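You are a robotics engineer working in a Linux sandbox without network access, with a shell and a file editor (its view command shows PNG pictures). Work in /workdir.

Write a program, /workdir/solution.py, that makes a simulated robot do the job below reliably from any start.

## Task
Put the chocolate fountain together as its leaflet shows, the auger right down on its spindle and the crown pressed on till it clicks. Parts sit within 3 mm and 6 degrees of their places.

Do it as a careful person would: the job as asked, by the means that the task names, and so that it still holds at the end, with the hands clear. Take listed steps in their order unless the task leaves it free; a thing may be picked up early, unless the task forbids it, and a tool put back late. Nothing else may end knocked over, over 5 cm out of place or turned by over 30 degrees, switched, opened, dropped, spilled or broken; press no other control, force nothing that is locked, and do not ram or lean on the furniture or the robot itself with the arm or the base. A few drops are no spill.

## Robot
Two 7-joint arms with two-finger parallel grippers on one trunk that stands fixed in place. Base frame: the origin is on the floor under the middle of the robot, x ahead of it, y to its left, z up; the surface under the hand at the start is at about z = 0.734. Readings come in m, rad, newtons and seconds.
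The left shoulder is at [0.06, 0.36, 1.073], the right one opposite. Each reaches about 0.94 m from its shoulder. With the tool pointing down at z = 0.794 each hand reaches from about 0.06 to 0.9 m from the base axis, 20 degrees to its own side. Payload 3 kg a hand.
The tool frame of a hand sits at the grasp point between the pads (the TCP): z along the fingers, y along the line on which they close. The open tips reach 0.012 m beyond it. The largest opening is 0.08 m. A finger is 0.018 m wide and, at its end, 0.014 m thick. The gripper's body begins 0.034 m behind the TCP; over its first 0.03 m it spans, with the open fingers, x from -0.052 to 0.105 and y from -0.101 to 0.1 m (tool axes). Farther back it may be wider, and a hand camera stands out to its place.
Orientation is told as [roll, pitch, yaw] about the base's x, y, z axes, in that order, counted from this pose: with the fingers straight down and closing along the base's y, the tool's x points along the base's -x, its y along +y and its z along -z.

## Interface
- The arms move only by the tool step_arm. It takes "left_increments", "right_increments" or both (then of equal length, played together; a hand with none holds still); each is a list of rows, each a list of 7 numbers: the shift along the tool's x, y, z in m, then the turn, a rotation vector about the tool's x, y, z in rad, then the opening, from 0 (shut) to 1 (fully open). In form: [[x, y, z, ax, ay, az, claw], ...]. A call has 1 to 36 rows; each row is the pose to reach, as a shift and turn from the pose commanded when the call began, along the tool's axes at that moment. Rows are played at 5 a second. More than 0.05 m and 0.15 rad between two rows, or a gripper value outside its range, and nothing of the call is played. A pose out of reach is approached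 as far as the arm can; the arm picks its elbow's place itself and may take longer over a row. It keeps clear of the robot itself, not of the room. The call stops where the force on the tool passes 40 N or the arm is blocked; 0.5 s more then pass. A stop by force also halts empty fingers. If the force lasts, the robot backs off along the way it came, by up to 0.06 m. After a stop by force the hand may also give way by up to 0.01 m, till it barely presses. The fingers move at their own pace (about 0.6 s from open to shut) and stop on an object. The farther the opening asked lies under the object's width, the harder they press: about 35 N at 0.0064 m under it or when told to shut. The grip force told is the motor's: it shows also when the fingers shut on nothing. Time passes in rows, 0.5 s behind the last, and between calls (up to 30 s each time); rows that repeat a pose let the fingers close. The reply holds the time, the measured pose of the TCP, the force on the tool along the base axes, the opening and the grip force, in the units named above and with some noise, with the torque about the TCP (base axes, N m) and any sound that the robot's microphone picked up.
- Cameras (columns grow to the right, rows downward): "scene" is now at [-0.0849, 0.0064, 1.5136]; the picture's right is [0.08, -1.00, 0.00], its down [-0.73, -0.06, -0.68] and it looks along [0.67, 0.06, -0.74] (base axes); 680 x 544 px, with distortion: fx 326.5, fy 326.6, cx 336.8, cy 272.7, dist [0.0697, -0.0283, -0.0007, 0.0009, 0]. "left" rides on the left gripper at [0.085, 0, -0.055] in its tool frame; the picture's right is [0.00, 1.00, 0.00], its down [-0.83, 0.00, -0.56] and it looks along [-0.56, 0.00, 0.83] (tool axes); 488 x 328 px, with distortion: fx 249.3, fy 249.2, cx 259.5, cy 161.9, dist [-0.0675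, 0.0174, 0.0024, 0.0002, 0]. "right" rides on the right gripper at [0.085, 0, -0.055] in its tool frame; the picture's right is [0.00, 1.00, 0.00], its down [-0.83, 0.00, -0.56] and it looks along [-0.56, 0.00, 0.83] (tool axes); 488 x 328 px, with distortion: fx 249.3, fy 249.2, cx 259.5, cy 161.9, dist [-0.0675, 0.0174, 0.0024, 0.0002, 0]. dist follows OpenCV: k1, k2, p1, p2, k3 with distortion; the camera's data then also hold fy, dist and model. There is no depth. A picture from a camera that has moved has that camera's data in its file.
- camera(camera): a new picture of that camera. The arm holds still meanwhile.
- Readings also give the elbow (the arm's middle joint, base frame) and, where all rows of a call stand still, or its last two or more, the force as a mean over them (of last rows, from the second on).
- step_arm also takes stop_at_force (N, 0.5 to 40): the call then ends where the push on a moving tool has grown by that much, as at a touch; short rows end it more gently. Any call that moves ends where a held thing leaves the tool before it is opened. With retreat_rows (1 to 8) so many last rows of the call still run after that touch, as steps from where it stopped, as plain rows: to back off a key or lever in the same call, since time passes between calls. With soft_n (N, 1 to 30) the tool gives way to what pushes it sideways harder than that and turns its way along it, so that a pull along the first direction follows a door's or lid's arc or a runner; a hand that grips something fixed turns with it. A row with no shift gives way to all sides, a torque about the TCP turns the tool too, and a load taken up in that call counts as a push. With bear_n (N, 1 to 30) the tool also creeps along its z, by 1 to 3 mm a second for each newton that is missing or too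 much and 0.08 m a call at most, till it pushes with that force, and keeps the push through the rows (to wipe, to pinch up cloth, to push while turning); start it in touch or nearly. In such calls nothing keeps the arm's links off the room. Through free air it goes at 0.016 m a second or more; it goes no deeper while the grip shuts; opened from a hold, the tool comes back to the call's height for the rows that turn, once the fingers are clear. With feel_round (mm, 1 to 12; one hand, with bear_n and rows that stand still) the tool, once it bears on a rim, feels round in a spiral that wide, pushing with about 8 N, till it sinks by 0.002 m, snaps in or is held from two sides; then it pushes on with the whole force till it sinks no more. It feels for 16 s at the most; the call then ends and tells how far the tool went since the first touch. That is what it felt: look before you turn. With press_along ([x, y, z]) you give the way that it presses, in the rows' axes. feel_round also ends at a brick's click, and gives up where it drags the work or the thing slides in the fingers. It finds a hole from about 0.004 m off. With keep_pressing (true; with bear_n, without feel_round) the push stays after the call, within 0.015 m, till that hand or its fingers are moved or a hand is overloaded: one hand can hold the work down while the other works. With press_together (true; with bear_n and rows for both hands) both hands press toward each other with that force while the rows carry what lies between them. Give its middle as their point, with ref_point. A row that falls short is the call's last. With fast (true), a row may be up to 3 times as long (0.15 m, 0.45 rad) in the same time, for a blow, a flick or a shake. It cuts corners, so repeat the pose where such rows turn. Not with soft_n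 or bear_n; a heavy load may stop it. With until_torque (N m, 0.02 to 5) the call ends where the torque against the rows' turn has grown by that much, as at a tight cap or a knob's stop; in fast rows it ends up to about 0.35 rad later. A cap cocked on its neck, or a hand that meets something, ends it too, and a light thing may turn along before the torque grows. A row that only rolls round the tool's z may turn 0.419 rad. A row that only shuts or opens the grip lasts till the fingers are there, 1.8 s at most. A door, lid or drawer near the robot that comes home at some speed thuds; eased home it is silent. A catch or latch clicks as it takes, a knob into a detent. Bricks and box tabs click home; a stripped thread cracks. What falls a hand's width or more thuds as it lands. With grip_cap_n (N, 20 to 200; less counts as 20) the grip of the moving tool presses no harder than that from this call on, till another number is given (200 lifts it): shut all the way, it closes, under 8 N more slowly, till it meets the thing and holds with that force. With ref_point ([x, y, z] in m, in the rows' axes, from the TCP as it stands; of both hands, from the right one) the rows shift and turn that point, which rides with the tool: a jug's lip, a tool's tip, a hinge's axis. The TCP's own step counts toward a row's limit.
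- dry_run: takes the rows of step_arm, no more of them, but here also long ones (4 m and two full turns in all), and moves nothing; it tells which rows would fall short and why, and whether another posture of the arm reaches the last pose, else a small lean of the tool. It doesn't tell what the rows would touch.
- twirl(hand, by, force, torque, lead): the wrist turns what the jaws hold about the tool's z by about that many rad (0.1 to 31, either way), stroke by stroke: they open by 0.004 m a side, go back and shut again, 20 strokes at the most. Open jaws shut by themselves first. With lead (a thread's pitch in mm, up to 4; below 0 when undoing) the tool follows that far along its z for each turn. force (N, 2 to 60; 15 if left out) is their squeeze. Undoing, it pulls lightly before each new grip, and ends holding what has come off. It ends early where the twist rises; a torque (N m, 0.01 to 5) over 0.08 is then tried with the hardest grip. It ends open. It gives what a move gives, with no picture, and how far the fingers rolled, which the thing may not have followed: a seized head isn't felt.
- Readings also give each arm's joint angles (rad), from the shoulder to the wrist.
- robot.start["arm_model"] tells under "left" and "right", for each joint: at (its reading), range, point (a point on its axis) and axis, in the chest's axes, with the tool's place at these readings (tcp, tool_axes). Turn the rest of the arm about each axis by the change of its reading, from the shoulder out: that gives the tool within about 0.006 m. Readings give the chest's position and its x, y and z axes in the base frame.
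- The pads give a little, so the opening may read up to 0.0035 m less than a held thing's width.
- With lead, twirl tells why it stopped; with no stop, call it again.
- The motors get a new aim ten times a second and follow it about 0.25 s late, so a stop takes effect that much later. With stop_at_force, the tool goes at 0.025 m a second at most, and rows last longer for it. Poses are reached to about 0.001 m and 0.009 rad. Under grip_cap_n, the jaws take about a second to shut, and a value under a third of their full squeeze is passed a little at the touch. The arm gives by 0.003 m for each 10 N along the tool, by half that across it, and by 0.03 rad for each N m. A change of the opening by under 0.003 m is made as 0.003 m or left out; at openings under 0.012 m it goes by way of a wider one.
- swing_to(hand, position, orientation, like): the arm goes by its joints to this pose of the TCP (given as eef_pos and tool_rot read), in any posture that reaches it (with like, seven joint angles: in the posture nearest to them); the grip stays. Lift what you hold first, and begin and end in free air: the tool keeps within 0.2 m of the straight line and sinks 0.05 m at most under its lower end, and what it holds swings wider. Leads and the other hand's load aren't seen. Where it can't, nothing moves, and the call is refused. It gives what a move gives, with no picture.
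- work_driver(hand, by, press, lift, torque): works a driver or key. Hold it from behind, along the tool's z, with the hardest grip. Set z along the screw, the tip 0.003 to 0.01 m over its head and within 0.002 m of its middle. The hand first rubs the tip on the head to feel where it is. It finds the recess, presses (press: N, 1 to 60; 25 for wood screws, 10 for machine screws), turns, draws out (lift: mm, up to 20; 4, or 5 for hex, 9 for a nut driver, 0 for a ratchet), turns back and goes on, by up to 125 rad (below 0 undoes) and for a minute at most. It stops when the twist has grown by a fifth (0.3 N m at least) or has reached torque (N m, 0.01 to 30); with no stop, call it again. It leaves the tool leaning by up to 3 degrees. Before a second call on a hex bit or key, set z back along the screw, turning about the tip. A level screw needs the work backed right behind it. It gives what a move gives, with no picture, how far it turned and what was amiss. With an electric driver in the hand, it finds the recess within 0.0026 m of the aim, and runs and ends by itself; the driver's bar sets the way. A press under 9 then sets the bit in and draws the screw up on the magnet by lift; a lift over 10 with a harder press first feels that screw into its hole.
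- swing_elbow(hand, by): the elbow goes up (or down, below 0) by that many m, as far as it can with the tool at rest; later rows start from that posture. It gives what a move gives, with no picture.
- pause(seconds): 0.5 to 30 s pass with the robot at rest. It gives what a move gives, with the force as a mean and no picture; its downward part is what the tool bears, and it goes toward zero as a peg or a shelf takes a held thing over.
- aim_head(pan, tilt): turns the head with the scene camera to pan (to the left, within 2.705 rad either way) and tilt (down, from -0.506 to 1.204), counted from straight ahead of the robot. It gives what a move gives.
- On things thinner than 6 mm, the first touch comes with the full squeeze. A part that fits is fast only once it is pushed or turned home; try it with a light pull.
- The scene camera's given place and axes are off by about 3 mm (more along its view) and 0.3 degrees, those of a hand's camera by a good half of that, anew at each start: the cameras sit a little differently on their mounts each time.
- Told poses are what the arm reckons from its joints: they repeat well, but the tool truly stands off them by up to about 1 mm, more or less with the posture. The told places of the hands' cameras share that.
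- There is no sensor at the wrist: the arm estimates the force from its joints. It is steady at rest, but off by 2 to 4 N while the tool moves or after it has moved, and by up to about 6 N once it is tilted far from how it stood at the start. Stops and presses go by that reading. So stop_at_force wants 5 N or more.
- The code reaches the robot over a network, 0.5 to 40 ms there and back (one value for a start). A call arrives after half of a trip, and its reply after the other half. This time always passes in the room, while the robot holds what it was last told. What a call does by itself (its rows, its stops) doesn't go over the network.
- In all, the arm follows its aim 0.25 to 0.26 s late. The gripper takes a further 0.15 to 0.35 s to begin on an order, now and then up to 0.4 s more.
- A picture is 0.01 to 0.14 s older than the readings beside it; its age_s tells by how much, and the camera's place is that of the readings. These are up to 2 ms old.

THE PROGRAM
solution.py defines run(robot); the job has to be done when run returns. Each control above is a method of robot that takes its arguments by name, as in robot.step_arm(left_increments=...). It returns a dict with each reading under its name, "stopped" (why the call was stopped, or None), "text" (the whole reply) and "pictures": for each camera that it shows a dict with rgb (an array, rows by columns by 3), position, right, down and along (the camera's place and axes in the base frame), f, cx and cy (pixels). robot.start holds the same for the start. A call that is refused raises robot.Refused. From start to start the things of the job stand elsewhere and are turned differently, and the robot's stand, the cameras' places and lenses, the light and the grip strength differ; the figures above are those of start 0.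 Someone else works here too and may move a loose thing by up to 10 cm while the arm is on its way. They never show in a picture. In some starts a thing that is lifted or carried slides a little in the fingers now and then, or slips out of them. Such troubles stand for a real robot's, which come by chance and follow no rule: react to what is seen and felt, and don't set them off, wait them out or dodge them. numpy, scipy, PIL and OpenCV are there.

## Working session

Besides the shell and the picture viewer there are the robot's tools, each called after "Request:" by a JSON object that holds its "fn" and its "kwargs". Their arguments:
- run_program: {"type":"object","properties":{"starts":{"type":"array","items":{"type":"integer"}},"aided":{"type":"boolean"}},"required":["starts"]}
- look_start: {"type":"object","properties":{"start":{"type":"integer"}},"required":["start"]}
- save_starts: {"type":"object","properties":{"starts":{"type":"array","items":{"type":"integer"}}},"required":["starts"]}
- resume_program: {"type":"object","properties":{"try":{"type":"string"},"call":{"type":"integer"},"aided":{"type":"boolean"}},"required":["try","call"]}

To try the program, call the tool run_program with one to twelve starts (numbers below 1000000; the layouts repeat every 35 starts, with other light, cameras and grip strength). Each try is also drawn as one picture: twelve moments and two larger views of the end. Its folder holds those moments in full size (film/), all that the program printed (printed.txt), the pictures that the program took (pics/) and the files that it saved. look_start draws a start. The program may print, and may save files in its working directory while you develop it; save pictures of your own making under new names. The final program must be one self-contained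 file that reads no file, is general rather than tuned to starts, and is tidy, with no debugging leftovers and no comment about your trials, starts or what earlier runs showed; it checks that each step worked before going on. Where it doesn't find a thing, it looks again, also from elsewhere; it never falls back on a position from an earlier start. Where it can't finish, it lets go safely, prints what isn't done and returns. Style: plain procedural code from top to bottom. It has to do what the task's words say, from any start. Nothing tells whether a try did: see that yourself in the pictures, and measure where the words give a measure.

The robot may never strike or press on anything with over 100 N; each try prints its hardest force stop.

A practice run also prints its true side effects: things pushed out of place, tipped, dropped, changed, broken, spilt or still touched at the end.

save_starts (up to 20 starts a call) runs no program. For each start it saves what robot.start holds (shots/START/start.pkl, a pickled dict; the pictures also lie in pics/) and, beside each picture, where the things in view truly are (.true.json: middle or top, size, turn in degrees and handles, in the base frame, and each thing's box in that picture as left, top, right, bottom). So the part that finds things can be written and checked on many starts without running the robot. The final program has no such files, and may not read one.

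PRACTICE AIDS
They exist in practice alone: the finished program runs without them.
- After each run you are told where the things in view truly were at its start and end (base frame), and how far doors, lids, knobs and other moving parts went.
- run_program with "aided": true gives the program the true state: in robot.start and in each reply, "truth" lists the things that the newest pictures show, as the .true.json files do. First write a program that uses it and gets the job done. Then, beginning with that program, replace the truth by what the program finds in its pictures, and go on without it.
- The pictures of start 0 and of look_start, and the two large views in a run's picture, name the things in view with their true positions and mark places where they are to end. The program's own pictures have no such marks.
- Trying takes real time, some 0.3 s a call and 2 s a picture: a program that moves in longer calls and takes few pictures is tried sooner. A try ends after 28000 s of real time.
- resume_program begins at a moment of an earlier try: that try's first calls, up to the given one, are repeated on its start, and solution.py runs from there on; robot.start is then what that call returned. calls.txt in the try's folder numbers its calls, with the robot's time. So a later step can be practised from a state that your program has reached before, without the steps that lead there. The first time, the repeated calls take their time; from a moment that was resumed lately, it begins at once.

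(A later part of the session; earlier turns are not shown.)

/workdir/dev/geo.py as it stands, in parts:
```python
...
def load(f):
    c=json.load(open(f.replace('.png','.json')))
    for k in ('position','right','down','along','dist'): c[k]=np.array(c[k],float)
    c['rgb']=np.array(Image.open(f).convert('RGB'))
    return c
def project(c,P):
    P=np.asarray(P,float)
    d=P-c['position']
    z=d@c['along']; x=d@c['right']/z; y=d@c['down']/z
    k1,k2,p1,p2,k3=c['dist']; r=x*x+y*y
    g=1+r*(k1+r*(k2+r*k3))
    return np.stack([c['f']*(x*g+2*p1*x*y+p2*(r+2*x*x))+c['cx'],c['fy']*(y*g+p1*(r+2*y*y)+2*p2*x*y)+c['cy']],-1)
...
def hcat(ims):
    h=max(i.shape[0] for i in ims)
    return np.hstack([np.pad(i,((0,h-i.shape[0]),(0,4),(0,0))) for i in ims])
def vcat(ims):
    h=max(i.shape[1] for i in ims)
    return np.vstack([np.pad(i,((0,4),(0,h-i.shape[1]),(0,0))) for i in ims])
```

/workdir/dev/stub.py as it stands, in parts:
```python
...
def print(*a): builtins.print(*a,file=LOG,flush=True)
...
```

View /workdir/pics/a.png

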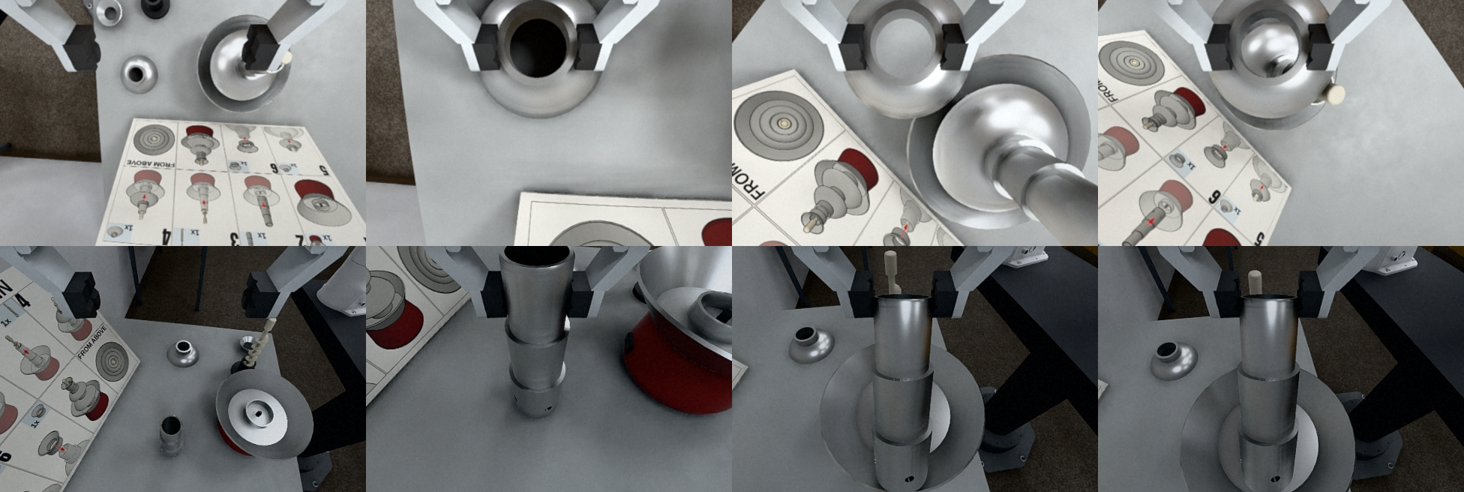

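```bash
cd /workdir; cat > dev/m5.py <<'E'
from geo import *
import pickle
from scipy.spatial.transform import Rotation as Rot
ims=[]
for s,h in ((0,'left'),(5,'left'),(9,'right'),(15,'right')):
    st=pickle.load(open(f'shots/{s}/start.pkl','rb')); c=st['pictures'][h]
    p=np.array(st[h+'_eef_pos']); R=Rot.from_euler('xyz',st[h+'_tool_rot']).as_matrix()@np.diag([-1.,1,-1])
    print(s,h,np.round((c['position']-p)@R*1000,1),np.round(c['along']@R,3),c['f'],c['cx'],c['cy'],c['dist'],c['rgb'].shape)
    row=[]
    for sg in (-1,1):
        u,v=project(c,p+R@np.array([0,sg*0.05,0.0])); u0,v0=int(u)-45,int(v)-45
        im=cv2.resize(c['rgb'][v0:v0+90,u0:u0+90],None,fx=4,fy=4,interpolation=cv2.INTER_CUBIC)
        im=(255*(im/255)**0.6).astype(np.uint8)
        for x in(-9,9):
            for y in (40,49,54):
                for z in (-5,13):
                    q=(project(c,p+R@np.array([x,sg*y,z])/1000)-[u0,v0]+.5)*4-.5
                    cv2.circle(im,(int(q[0]),int(q[1])),2,(255,0,0) if x>0 else (0,255,0),-1)
        row.append(im)
    ims.append(hcat(row))
Image.fromarray(vcat([hcat(ims[:2]),hcat(ims[2:])])).save('pics/a.png')
for s in range(35):
    st=pickle.load(open(f'shots/{s}/start.pkl','rb'))
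    print([(round(c['f']),c['rgb'].shape[1],c.get('model','')[:1]) for c in st['pictures'].values()][:2],end=' ')
E
python3 dev/m5.py
```

```text
0 left [ 85.3   0.2 -54.2] [-0.562 -0.     0.827] 249.3 259.5 161.9 [-0.0675  0.0174  0.0024  0.0002  0.    ] (328, 488, 3)
5 left [ 85.5  -0.3 -54.2] [-0.562  0.     0.827] 249.3 259.5 161.9 [-0.0675  0.0174  0.0024  0.0002  0.    ] (328, 488, 3)
9 right [ 85.4  -0.2 -56.7] [-0.563 -0.002  0.826] 249.3 259.5 161.9 [-0.0675  0.0174  0.0024  0.0002  0.    ] (328, 488, 3)
15 right [ 85.2   0.  -56.6] [-0.56  -0.     0.828] 249.3 259.5 161.9 [-0.0675  0.0174  0.0024  0.0002  0.    ] (328, 488, 3)
[(326, 680, 'r'), (249, 488, 'r')] [(277, 680, 'r'), (249, 488, 'r')] [(268, 680, 'r'), (249, 488, 'r')] [(304, 680, 'r'), (249, 488, 'r')] [(277, 680, 'r'), (249, 488, 'r')] [(328, 680, 'r'), (249, 488, 'r')] [(273, 680, 'r'), (249, 488, 'r')] [(271, 680, 'r'), (249, 488, 'r')] [(312, 680, 'r'), (249, 488, 'r')] [(295, 680, 'r'), (249, 488, 'r')] [(290, 680, 'r'), (249, 488, 'r')] [(334, 680, 'r'), (249, 488, 'r')] [(270, 680, 'r'), (249, 488, 'r')] [(308, 680, 'r'), (249, 488, 'r')] [(306, 680, 'r'), (249, 488, 'r')] [(335, 680, 'r'), (249, 488, 'r')] [(271, 680, 'r'), (249, 488, 'r')] [(304, 680, 'r'), (249, 488, 'r')] [(271, 680, 'r'), (249, 488, 'r')] [(291, 680, 'r'), (249, 488, 'r')] [(293, 680, 'r'), (249, 488, 'r')] [(283, 680, 'r'), (249, 488, 'r')] [(343, 680, 'r'), (249, 488, 'r')] [(324, 680, 'r'), (249, 488, 'r')] [(297, 680, 'r'), (249, 488, 'r')] [(276, 680, 'r'), (249, 488, 'r')] [(280, 680, 'r'), (249, 488, 'r')] [(277, 680, 'r'), (249, 488, 'r')] [(291, 680, 'r'), (249, 488, 'r')] [(273, 680, 'r'), (249, 488, 'r')] [(278, 680, 'r'), (249, 488, 'r')] [(277, 680, 'r'), (249, 488, 'r')] [(306, 680, 'r'), (249, 488, 'r')]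 [(282, 680, 'r'), (249, 488, 'r')] [(329, 680, 'r'), (249, 488, 'r')] 
```

View /workdir/pics/a.png

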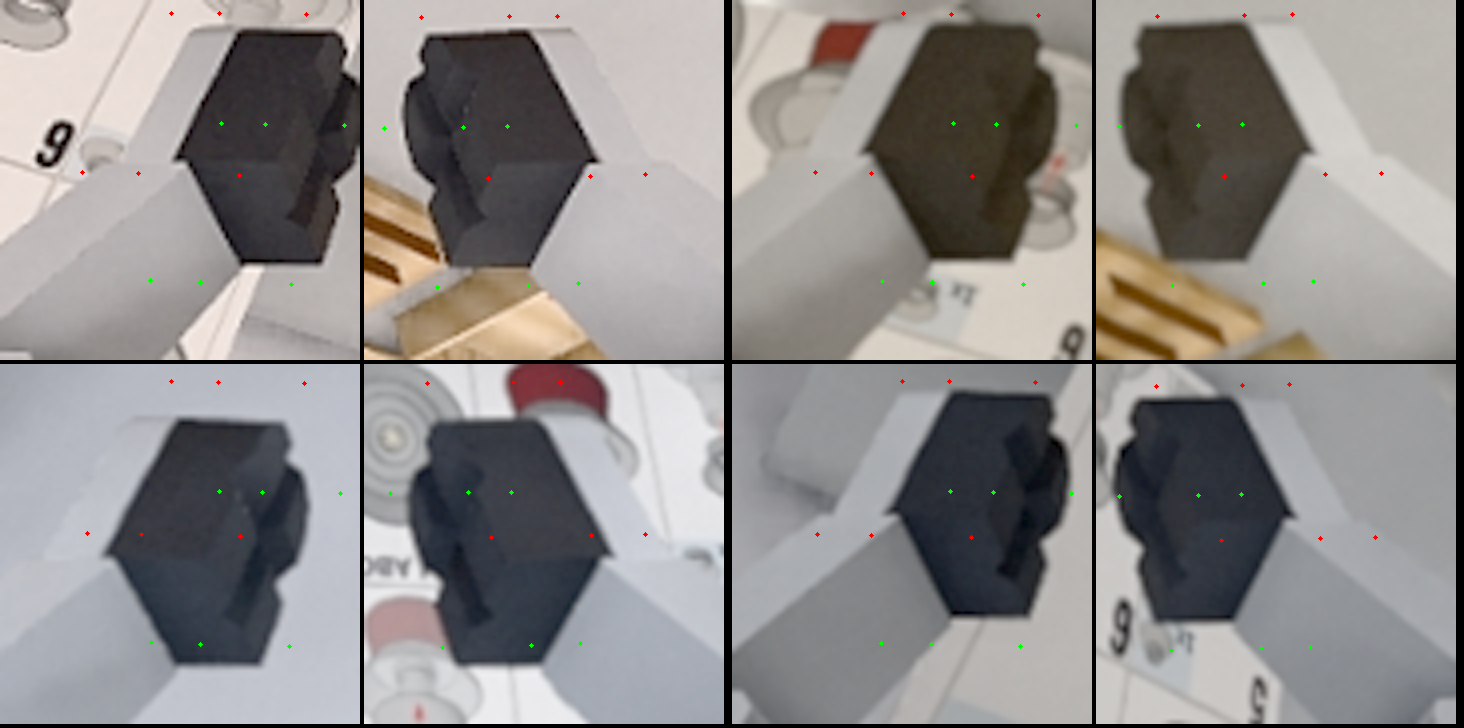

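```bash
cd /workdir && ls -la . src dev runs && cat src/a_head.py src/b_move.py
```

```text
.:
total 64
drwxr-xr-x  8 agent agent  4096 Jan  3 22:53 .
drwxr-xr-x 22 root  root   4096 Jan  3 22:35 ..
drwxr-xr-x  2 agent agent  4096 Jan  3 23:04 dev
drwxr-xr-x  2 agent agent  4096 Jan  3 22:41 pics
drwxr-xr-x 26 agent agent  4096 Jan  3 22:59 runs
drwxr-xr-x 37 agent agent  4096 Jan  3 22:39 shots
-rw-r--r--  1 agent agent 25941 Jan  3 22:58 solution.py
drwxr-xr-x  2 agent agent  4096 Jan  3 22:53 src
drwxr-xr-x  3 agent agent  4096 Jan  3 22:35 start0
-rw-r--r--  1 agent agent   877 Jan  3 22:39 summ.py

dev:
total 68
drwxr-xr-x 2 agent agent 4096 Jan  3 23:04 .
drwxr-xr-x 8 agent agent 4096 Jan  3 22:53 ..
-rw-r--r-- 1 agent agent 1593 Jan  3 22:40 e1.py
-rw-r--r-- 1 agent agent 1551 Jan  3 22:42 e2.py
-rw-r--r-- 1 agent agent 2130 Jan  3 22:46 e3.py
-rw-r--r-- 1 agent agent 2145 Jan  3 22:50 e4.py
-rw-r--r-- 1 agent agent 1682 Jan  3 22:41 geo.py
-rw-r--r-- 1 agent agent 1827 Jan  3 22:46 lib0.py
-rw-r--r-- 1 agent agent  392 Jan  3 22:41 m1.py
-rw-r--r-- 1 agent agent  598 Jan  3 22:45 m2.py
-rw-r--r-- 1 agent agent 1403 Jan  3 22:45 m3.py
-rw-r--r-- 1 agent agent  475 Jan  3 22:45 m4.py
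-rw-r--r-- 1 agent agent 1292 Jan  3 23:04 m5.py
-rw-r--r-- 1 agent agent  728 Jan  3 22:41 mont.py
-rw-r--r-- 1 agent agent 7635 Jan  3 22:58 stub.py
-rw-r--r-- 1 agent agent 1101 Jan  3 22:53 tplan.py

runs:
total 104
drwxr-xr-x 26 agent agent 4096 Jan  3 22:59 .
drwxr-xr-x  8 agent agent 4096 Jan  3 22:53 ..
drwxr-xr-x  3 agent agent 4096 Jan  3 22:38 002_start1
drwxr-xr-x  4 agent agent 4096 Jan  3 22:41 004_start0
drwxr-xr-x  4 agent agent 4096 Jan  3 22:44 005_start0
drwxr-xr-x  4 agent agent 4096 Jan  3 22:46 006_start0
drwxr-xr-x  4 agent agent 4096 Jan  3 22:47 006_start11
drwxr-xr-x  4 agent agent 4096 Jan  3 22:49 006_start31
drwxr-xr-x  4 agent agent 4096 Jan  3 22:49 006_start34
drwxr-xr-x  4 agent agent 4096 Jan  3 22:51 007_start0
drwxr-xr-x  4 agent agent 4096 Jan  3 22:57 008_start0
drwxr-xr-x  4 agent agent 4096 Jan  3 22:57 008_start1
drwxr-xr-x  4 agent agent 4096 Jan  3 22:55 008_start2
drwxr-xr-x  4 agent agent 4096 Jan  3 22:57 008_start3
drwxr-xr-x  4 agent agent 4096 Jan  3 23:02 009_start10
drwxr-xr-x  4 agent agent 4096 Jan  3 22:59 009_start11
drwxr-xr-x  4 agent agent 4096 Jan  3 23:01 009_start12
drwxr-xr-x  4 agent agent 4096 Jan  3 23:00 009_start13
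drwxr-xr-x  4 agent agent 4096 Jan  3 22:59 009_start2
drwxr-xr-x  4 agent agent 4096 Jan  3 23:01 009_start3
drwxr-xr-x  4 agent agent 4096 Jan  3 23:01 009_start4
drwxr-xr-x  4 agent agent 4096 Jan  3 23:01 009_start5
drwxr-xr-x  4 agent agent 4096 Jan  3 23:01 009_start6
drwxr-xr-x  4 agent agent 4096 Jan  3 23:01 009_start7
drwxr-xr-x  4 agent agent 4096 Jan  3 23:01 009_start8
drwxr-xr-x  4 agent agent 4096 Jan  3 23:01 009_start9

src:
total 28
drwxr-xr-x 2 agent agent  4096 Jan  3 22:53 .
drwxr-xr-x 8 agent agent  4096 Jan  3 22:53 ..
-rw-r--r-- 1 agent agent  3719 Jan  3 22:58 a_head.py
-rw-r--r-- 1 agent agent 14587 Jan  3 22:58 b_move.py
"""Puts the chocolate fountain together: column, auger, large tier, small tier, crown.

Every part is a body of revolution. Its pose is a pair (foot, axis): the middle of its
underside and the unit vector up its axis, in the base frame. Poses come from matching the
parts' outlines to the edges in the pictures. The dict `w` holds all that is known so far.
"""
import cv2
import numpy as np
from scipy.ndimage import map_coordinates
from scipy.spatial.transform import Rotation

MM = 0.001
UP = np.array([0.0, 0.0, 1.0])
HANDS = ("left", "right")
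ORDER = ("column", "auger", "large tier", "small tier", "crown")

# Upright cylinders (radius, bottom, top; mm) that enclose each thing.
BULK = {
    "base": [(72, 0, 70), (87, 70, 97)],
    "stand": [(32, 0, 9), (18, 0, 45)],
    "column": [(22, 0, 55), (19, 55, 100), (16, 100, 140)],
    "auger": [(12, 0, 125), (7, 125, 170)],
    "large tier": [(62, 0, 10), (50, 10, 18), (38, 18, 22), (24, 22, 38)],
    "small tier": [(46, 0, 10), (36, 10, 17), (21, 17, 34)],
    "crown": [(28, 0, 22)],
}

# How each part goes on (mm). seat: height of its foot over the table when it is home;
# hover: the same where it is lined up; entry: the same where it meets the narrow fit;
# grip, width: height and diameter of the place where it is held; lean: the hand's best
# lean in degrees. Leaning with the camera on top lets the hand go down beside the tower.
FITS = {
    "column": dict(seat=66, hover=92, entry=79, grip=118, width=32, lean=0),
    "auger": dict(seat=66, hover=218, entry=206, grip=156, width=14, lean=0),
    "large tier": dict(seat=99, hover=222, entry=144, grip=32.5, width=47, lean=-50),
    "small tier": dict(seat=148, hover=226, entry=188, grip=28.5, width=41, lean=-45),
    "crown": dict(seat=194, hover=244, entry=206, grip=21, width=56, lean=0),
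}

# The hand in its tool frame (mm): boxes (x0, x1, half width, z0, z1) for palm, housing,
# the block on its back and the camera's stalk, and the corners (x, z) of the camera.
HAND_BOXES = [(-18, 18, 103, -95, -34), (-32, 32, 45, -105, -70), (-53, -30, 18, -79, -41),
              (25, 80, 8, -95, -68)]
CAMERA_CORNERS = [(72, -60), (93, -46), (109, -68), (90, -83)]
PAD = 4 * MM
FULL_GAP = 0.08
POINTING_DOWN = np.diag([-1.0, 1.0, -1.0])
REST_JOINTS = np.array([0.0, 0.1, 0.0, 2.0, 0.0, 1.0, 0.0])
PARK = {"left": np.array([0.36, 0.46, 1.15]), "right": np.array([0.36, -0.40, 1.15])}
TRAVEL_HEIGHT = 0.35
CARRY_GAP = 0.025

# The leaflet's card: width, length of its slope, lean from the vertical, depth of its prop.
CARD_WIDTH, CARD_SLOPE, CARD_LEAN, CARD_DEPTH = 0.42, 0.282, np.radians(20), 0.193


# ---------------------------------------------------------------- geometry

def unit(v):
    return v / np.maximum(np.linalg.norm(v, axis=-1, keepdims=True), 1e-12)


def turn(vector):
    return Rotation.from_rotvec(vector).as_matrix()


def axis_frame(axis):
    """A rotation whose z is the axis and whose y is level."""
    lean = np.arccos(np.clip(axis[2], -1, 1))
    return Rotation.from_euler("yz", [lean, np.arctan2(axis[1], axis[0])]).as_matrix()


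def tool_frame(yaw, lean):
    """The tool pointing down, leaned about the line on which it closes, then yawed."""
    return Rotation.from_euler("yz", np.stack([-lean, yaw], -1)).as_matrix() @ POINTING_DOWN


def righting(axis):
    """The shortest rotation that stands the axis upright."""
    return turn(unit(np.cross(axis, UP)) * np.arccos(np.clip(axis[2], -1, 1)))


def along_polygon(corners, spacing):
    corners = np.array(corners, float)
    sides = zip(corners, np.roll(corners, -1, 0))
    return np.vstack([np.linspace(a, b, int(np.linalg.norm(b - a) / spacing) + 1, endpoint=False)
                      for a, b in sides])


# ---------------------------------------------------------------- moving the arms

def note(w, reply):
    w["reading"] = reply
    w["heard"] += str(reply.get("heard", ""))
    return reply


def tool_pose(w, hand):
    reading = w["reading"]
    rotation = Rotation.from_euler("xyz", reading[hand + "_tool_rot"]).as_matrix()
    return np.array(reading[hand + "_eef_pos"]), rotation @ POINTING_DOWN


def play(robot, w, hand, shifts, spins=None, **options):
    """Plays rows of shifts and turns given in base axes. False if the call was stopped."""
    frame = tool_pose(w, hand)[1]
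    spins = np.zeros_like(shifts) if spins is None else spins
    rows = np.column_stack([shifts @ frame, spins @ frame, [w["opening"][hand]] * len(shifts)])
    reply = robot.step_arm(**{hand + "_increments": rows.tolist()}, **options)
    return not note(w, reply)["stopped"]


def follow(robot, w, hand, shifts, spins, step=0.03):
    """Goes through waypoints given from the present pose, starting and ending gently."""
    goal = tool_pose(w, hand)[0] + shifts[-1]
    way = np.vstack([np.zeros(6), np.hstack([shifts, spins])])
    legs = np.linalg.norm(np.diff(way, axis=0).reshape(-1, 2, 3), axis=2) / [step, 0.09]
    marks = np.concatenate([[0], np.cumsum(legs.max(1) + 1e-6)])
    count = int(min(np.ceil(marks[-1]) + 1, 36))
    pace = np.minimum(np.minimum(np.arange(count), np.arange(count)[::-1]) + 1, 2.5)
    rows = np.column_stack([np.interp(np.cumsum(pace) / pace.sum() * marks[-1], marks, column)
                            for column in way.T])
    done = play(robot, w, hand, rows[:, :3], rows[:, 3:])
    return done and np.linalg.norm(tool_pose(w, hand)[0] - goal) < 6 * MM


def move_to(robot, w, hand, position, frame=None, step=0.03):
    """A straight move. True if the tool got there."""
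    here, now = tool_pose(w, hand)
    spin = np.zeros(3) if frame is None else Rotation.from_matrix(frame @ now.T).as_rotvec()
    return follow(robot, w, hand, (position - here)[None], spin[None], step)


def feel_along(robot, w, hand, shift, step=2 * MM, force=6):
    """A slow straight move that ends at a touch. True if nothing was touched."""
    count = int(np.clip(np.ceil(np.linalg.norm(shift) / step), 1, 36))
    return play(robot, w, hand, np.linspace(shift / count, shift, count), stop_at_force=force)


def set_gap(robot, w, hand, gap):
    w["opening"][hand] = float(min(gap / FULL_GAP, 1.0))
    play(robot, w, hand, np.zeros((1, 3)))


def swing(robot, w, hand, position, frame, joints):
    """Takes an empty hand through free air to a pose, in the posture given."""
    angles = Rotation.from_matrix(frame @ POINTING_DOWN).as_euler("xyz")
    try:
        note(w, robot.swing_to(hand=hand, position=position.tolist(),
                               orientation=angles.tolist(), like=joints.tolist()))
    except robot.Refused:
        return move_to(robot, w, hand, position, frame)
    return np.linalg.norm(tool_pose(w, hand)[0] - position) < 0.01


def at_height(position, z):
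    return np.array([position[0], position[1], z])


def rise(robot, w, hand):
    """Lifts the hand straight up over everything on the table."""
    here = tool_pose(w, hand)[0]
    if here[2] < w["table"] + TRAVEL_HEIGHT - 0.01:
        move_to(robot, w, hand, at_height(here, w["table"] + TRAVEL_HEIGHT))


def park(robot, w, hand):
    if np.linalg.norm(tool_pose(w, hand)[0] - PARK[hand]) > 0.02:
        rise(robot, w, hand)
        joints = solve_arm(w, hand, PARK[hand][None], POINTING_DOWN[None])[0][0]
        swing(robot, w, hand, PARK[hand], POINTING_DOWN, joints)


# ---------------------------------------------------------------- choosing how to take a part

def arm_frames(w, hand, joints):
    """Points and axes of the joints, and the tool's pose, for many postures at once."""
    model = w["arms"][hand]
    rotation = np.tile(np.eye(3), (len(joints), 1, 1))
    offset = np.tile(w["chest"], (len(joints), 1))
    points, axes = [], []
    for j in range(7):
        points.append(rotation @ model["point"][j] + offset)
        axes.append(unit(rotation @ model["axis"][j]))
        swivel = turn(axes[j] * (joints[:, j:j + 1] - model["at"][j]))
        rotation = swivel @ rotation
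        offset = np.einsum("nij,nj->ni", swivel, offset - points[j]) + points[j]
    return (np.stack(points, 1), np.stack(axes, 1), rotation @ model["tcp"] + offset,
            rotation @ np.transpose(model["tool_axes"]))


def first_guess(w, hand, positions, frames):
    """The rest posture, with shoulder and wrist turned toward each pose."""
    model = w["arms"][hand]
    joints = np.tile(REST_JOINTS, (len(positions), 1))
    outward = positions - w["chest"] - model["point"][0]
    joints[:, 0] = np.arctan2(outward[:, 1], outward[:, 0]) * np.sign(model["axis"][0][2])
    _, axes, _, now = arm_frames(w, hand, joints)
    gap = np.swapaxes(now, 1, 2) @ frames
    twist = np.arctan2(gap[:, 1, 0] - gap[:, 0, 1], gap[:, 0, 0] + gap[:, 1, 1])
    middle = np.mean(model["range"][6])
    twist = twist * np.sign(axes[0, 6] @ now[0, :, 2])
    joints[:, 6] = (twist - middle + np.pi) % (2 * np.pi) - np.pi + middle
    return joints


def solve_arm(w, hand, positions, frames, joints=None, rounds=40):
    """Elbow-up postures for many tool poses, and how awkward each is (inf: out of reach)."""
    low, high = np.transpose(w["arms"][hand]["range"])
    low = np.where(np.arange(7) == 3, 0.5, low)
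    if joints is None:
        joints = first_guess(w, hand, positions, frames)
    for k in range(rounds):
        points, axes, tcp, now = arm_frames(w, hand, joints)
        spin = Rotation.from_matrix(frames @ np.swapaxes(now, 1, 2)).as_rotvec()
        error = np.hstack([positions - tcp, 0.3 * spin])
        rates = np.concatenate([np.cross(axes, tcp[:, None] - points), 0.3 * axes], 2)
        inverse = rates @ np.linalg.inv(np.swapaxes(rates, 1, 2) @ rates + 2e-4 * np.eye(6))
        relax = -joints * [0, 0, 0.3, 0, 0.05, 0, 0] * (k < rounds - 4)
        rest = error - np.einsum("nji,nj->ni", rates, relax)
        step = relax + np.einsum("nji,ni->nj", inverse, rest)
        step /= np.maximum(1, np.abs(step).max(1, keepdims=True) / 0.25)
        joints = np.clip(joints + step, low, high)
    room = np.minimum(joints - low, high - joints)
    awkward = (np.maximum(0, 0.4 - room) ** 2).sum(1) * 8 + 0.3 * (joints[:, [2, 4]] ** 2).sum(1)
    reached = (np.linalg.norm(error, axis=1) < 2 * MM) & (room.min(1) > 0.06)
    return joints, np.where(reached, awkward, np.inf)


def hand_points(gap, spacing):
    """Points on the hand's surface in the tool frame."""
    points = []
    outlines = [([(x0, z0), (x1, z0), (x1, z1), (x0, z1)], half)
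                for x0, x1, half, z0, z1 in HAND_BOXES]
    for corners, half in outlines + [(CAMERA_CORNERS, 14)]:
        for y in np.linspace(-half, half, 2 * int(half / 30) + 3):
            points += [(x, y, z) for x, z in along_polygon(corners, spacing)]
    for out, z in ((0, 13), (14, 13), (14, -5), (26, -22)):
        points += [(x, side * (gap / MM / 2 + out), z) for x in (-9, 9) for side in (-1, 1)]
    return np.array(points) * MM


def distance_to(name, pose, points):
    """How far the points are from a thing (below 0: inside it)."""
    foot, axis = pose
    height = (points - foot) @ axis
    radius = np.linalg.norm(points - foot - height[..., None] * axis, axis=-1)
    nearest = np.inf
    for size, bottom, top in np.array(BULK[name]) * MM:
        beside, beyond = radius - size, np.maximum(bottom - height, height - top)
        outside = np.hypot(np.maximum(beside, 0), np.maximum(beyond, 0))
        nearest = np.minimum(nearest, outside + np.minimum(np.maximum(beside, beyond), 0))
    return nearest


def distance_to_leaflet(w, points):
    if w["leaflet"] is None:
        return np.full(points.shape[:-1], np.inf)
    foot, back = w["leaflet"]
    relative = points - at_height(foot, w["table"])
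    depth, height = relative @ back, relative[..., 2]
    from_middle = np.abs(depth - CARD_DEPTH / 2) - CARD_DEPTH / 2
    return np.max([from_middle * np.cos(CARD_LEAN) + height * np.sin(CARD_LEAN),
                   np.abs(relative @ np.cross(back, UP)) - CARD_WIDTH / 2,
                   height - CARD_SLOPE * np.cos(CARD_LEAN)], 0)


def crowding(w, hand, joints, gap, ignore):
    """A cost for how close hand and forearm come to things (inf: they would touch)."""
    points, axes, tcp, frames = arm_frames(w, hand, joints)
    wrist, hinge = points[:, 4], axes[:, 5]
    forearm = axes[:, 4] * np.sign(np.sum(axes[:, 4] * (points[:, 3] - wrist), 1))[:, None]
    balls = [tcp - back * frames[:, :, 2] for back in (0.14, 0.18, 0.22)]
    balls += [wrist + along * forearm + side * hinge for along, side in
              ((0, 0), (0, 0.07), (0, -0.07), (0.08, 0.05), (0.08, -0.05), (0.17, 0), (0.26, 0))]
    skin = tcp[:, None] + hand_points(gap, 20) @ np.swapaxes(frames, 1, 2)
    body = np.concatenate([np.stack(balls, 1), skin], 1)
    size = np.where(np.arange(body.shape[1]) < len(balls), 0.065, 0.0)
    nearest = distance_to_leaflet(w, body) - 8 * MM
    for name, pose in w["things"].items():
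        if name not in ignore:
            nearest = np.minimum(nearest, distance_to(name, pose, body))
    nearest = (nearest - size).min(1)
    over_table = (body[..., 2] - size).min(1) - w["table"]
    cost = (np.maximum(0, 0.025 - nearest) / 0.02) ** 2
    return np.where((nearest > 3 * MM) & (over_table > 0), cost, np.inf)


def grip_height(name, lean):
    """Height of the pads' middle on the part; leaning pads stand on a corner over a dome."""
    corner = 9 * (np.cos(lean) + np.abs(np.sin(lean)) - 1)
    return (FITS[name]["grip"] + corner * ("tier" in name)) * MM


def open_gap(name):
    return min(FULL_GAP, (FITS[name]["width"] + 26) * MM)


def rate_column_of_poses(w, hand, name, low, top, frames, ignore):
    """Costs of going straight down from height `top` to the poses, and the upper postures."""
    joints, cost = solve_arm(w, hand, low, frames)
    fine = np.flatnonzero(np.isfinite(cost))
    if len(fine):
        cost[fine] += crowding(w, hand, joints[fine], open_gap(name), ignore)
        for share in (0.2, 0.5, 1.0):
            higher = low[fine] + np.outer(share * (top - low[fine, 2]), UP)
            joints[fine], awkward = solve_arm(w, hand, higher, frames[fine], joints[fine], 12)
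            crowded = crowding(w, hand, joints[fine], open_gap(name), ignore)
            cost[fine] = np.maximum(cost[fine], awkward + crowded)
    return joints, cost


def carry_is_possible(w, hand, joints, start, start_frames, end, end_frames):
    """Whether the arm can follow each straight move from start to end."""
    spin = Rotation.from_matrix(end_frames @ np.swapaxes(start_frames, 1, 2)).as_rotvec()
    fine = np.ones(len(joints), bool)
    for share in np.linspace(0.1, 1, 10):
        joints, cost = solve_arm(w, hand, start + share * (end - start),
                                 turn(share * spin) @ start_frames, joints, 8)
        fine &= np.isfinite(cost)
    return fine


def plan_grip(w, name, goal, hands=HANDS):
    """The best hand, lean and yaws to take the part and stand it with its foot at `goal`."""
    foot, axis = w["things"][name]
    yaws, leans = np.meshgrid(np.radians(np.arange(0, 360, 15)),
                              np.radians([-50, -45, -38, -28, -15, 0, 15, 28, 38, 45, 55]))
    yaws, leans = yaws.ravel(), leans.ravel()
    heights = grip_height(name, leans)[:, None]
    put_frames = tool_frame(yaws, leans)
    take_frames = axis_frame(axis) @ put_frames
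    takes = foot + heights * axis - PAD * take_frames[:, :, 2]
    puts = goal + heights * UP - PAD * put_frames[:, :, 2]
    travel = w["table"] + TRAVEL_HEIGHT
    top = max(travel, w["table"] + (FITS[name]["hover"] + FITS[name]["grip"] + 20) * MM)
    unlike = (np.abs(leans - np.radians(FITS[name]["lean"])) * 2.5)
    best = None
    for hand in hands:
        take_joints, take_cost = rate_column_of_poses(w, hand, name, takes, travel, take_frames,
                                                      [name])
        put_joints, put_cost = rate_column_of_poses(w, hand, name, puts, top, put_frames, ORDER)
        cost = (take_cost + unlike)[:, None] + put_cost
        cost += 0.1 * np.abs(take_joints[:, None] - put_joints).sum(2)
        cost[leans[:, None] != leans] = np.inf
        i, j = np.unravel_index(np.argsort(cost, axis=None)[:40], cost.shape)
        fine = np.isfinite(cost[i, j]) & carry_is_possible(
            w, hand, take_joints[i], takes[i] * [1, 1, 0] + travel * UP, take_frames[i],
            puts[j] * [1, 1, 0] + top * UP, put_frames[j])
        i, j = i[np.argmax(fine)], j[np.argmax(fine)]
        if fine.any() and (best is None or cost[i, j] < best["cost"]):
            best = dict(cost=cost[i, j], hand=hand, lean=leans[i], joints=take_joints[i],
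                        take=take_frames[i], put=put_frames[j])
    return best


def bulk_points(name):
    """Points on the cylinders that enclose a thing, in its own frame."""
    angles = np.linspace(0, 2 * np.pi, 16, endpoint=False)
    return np.array([(size * np.cos(a), size * np.sin(a), z) for size, bottom, top in BULK[name]
                     for z in np.arange(bottom, top, 30) for a in angles]) * MM


def carry(robot, w, hand, name, held, goal, frame):
    """Carries the part till its foot is at `goal`, no higher than what is in the way needs."""
    here, now = tool_pose(w, hand)
    shares = np.linspace(0, 1, 25)[:, None]
    spins = shares * Rotation.from_matrix(frame @ now.T).as_rotvec()
    frames = turn(spins) @ now
    line = here + shares * (goal - frame @ held[0] - here)
    skin = (held[0] + bulk_points(name) @ axis_frame(held[1]).T) @ np.swapaxes(frames, 1, 2)
    last = line[-1].copy()
    line[:, 2] = np.maximum(here[2], w["table"] + CARRY_GAP - skin[..., 2].min(1))
    joints = solve_arm(w, hand, line, frames)[0]
    for _ in range(40):
        joints, awkward = solve_arm(w, hand, line, frames, joints, 6)
        blocked = np.isinf(awkward) | (crowding(w, hand, joints, open_gap(name), [name]) > 0.4)
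        for other, pose in w["things"].items():
            if other != name:
                blocked |= distance_to(other, pose, line[:, None] + skin).min(1) < 10 * MM
        line[blocked & (line[:, 2] < max(last[2], w["table"] + TRAVEL_HEIGHT)), 2] += 8 * MM
    line[:, 2] = np.maximum.accumulate(np.concatenate([line[:, 2], [0, 0]]))[2:]
    start_and_end = [0, *range(len(line)), -1]
    line = np.vstack([here, line, last])
    return follow(robot, w, hand, line - here, spins[start_and_end])
```

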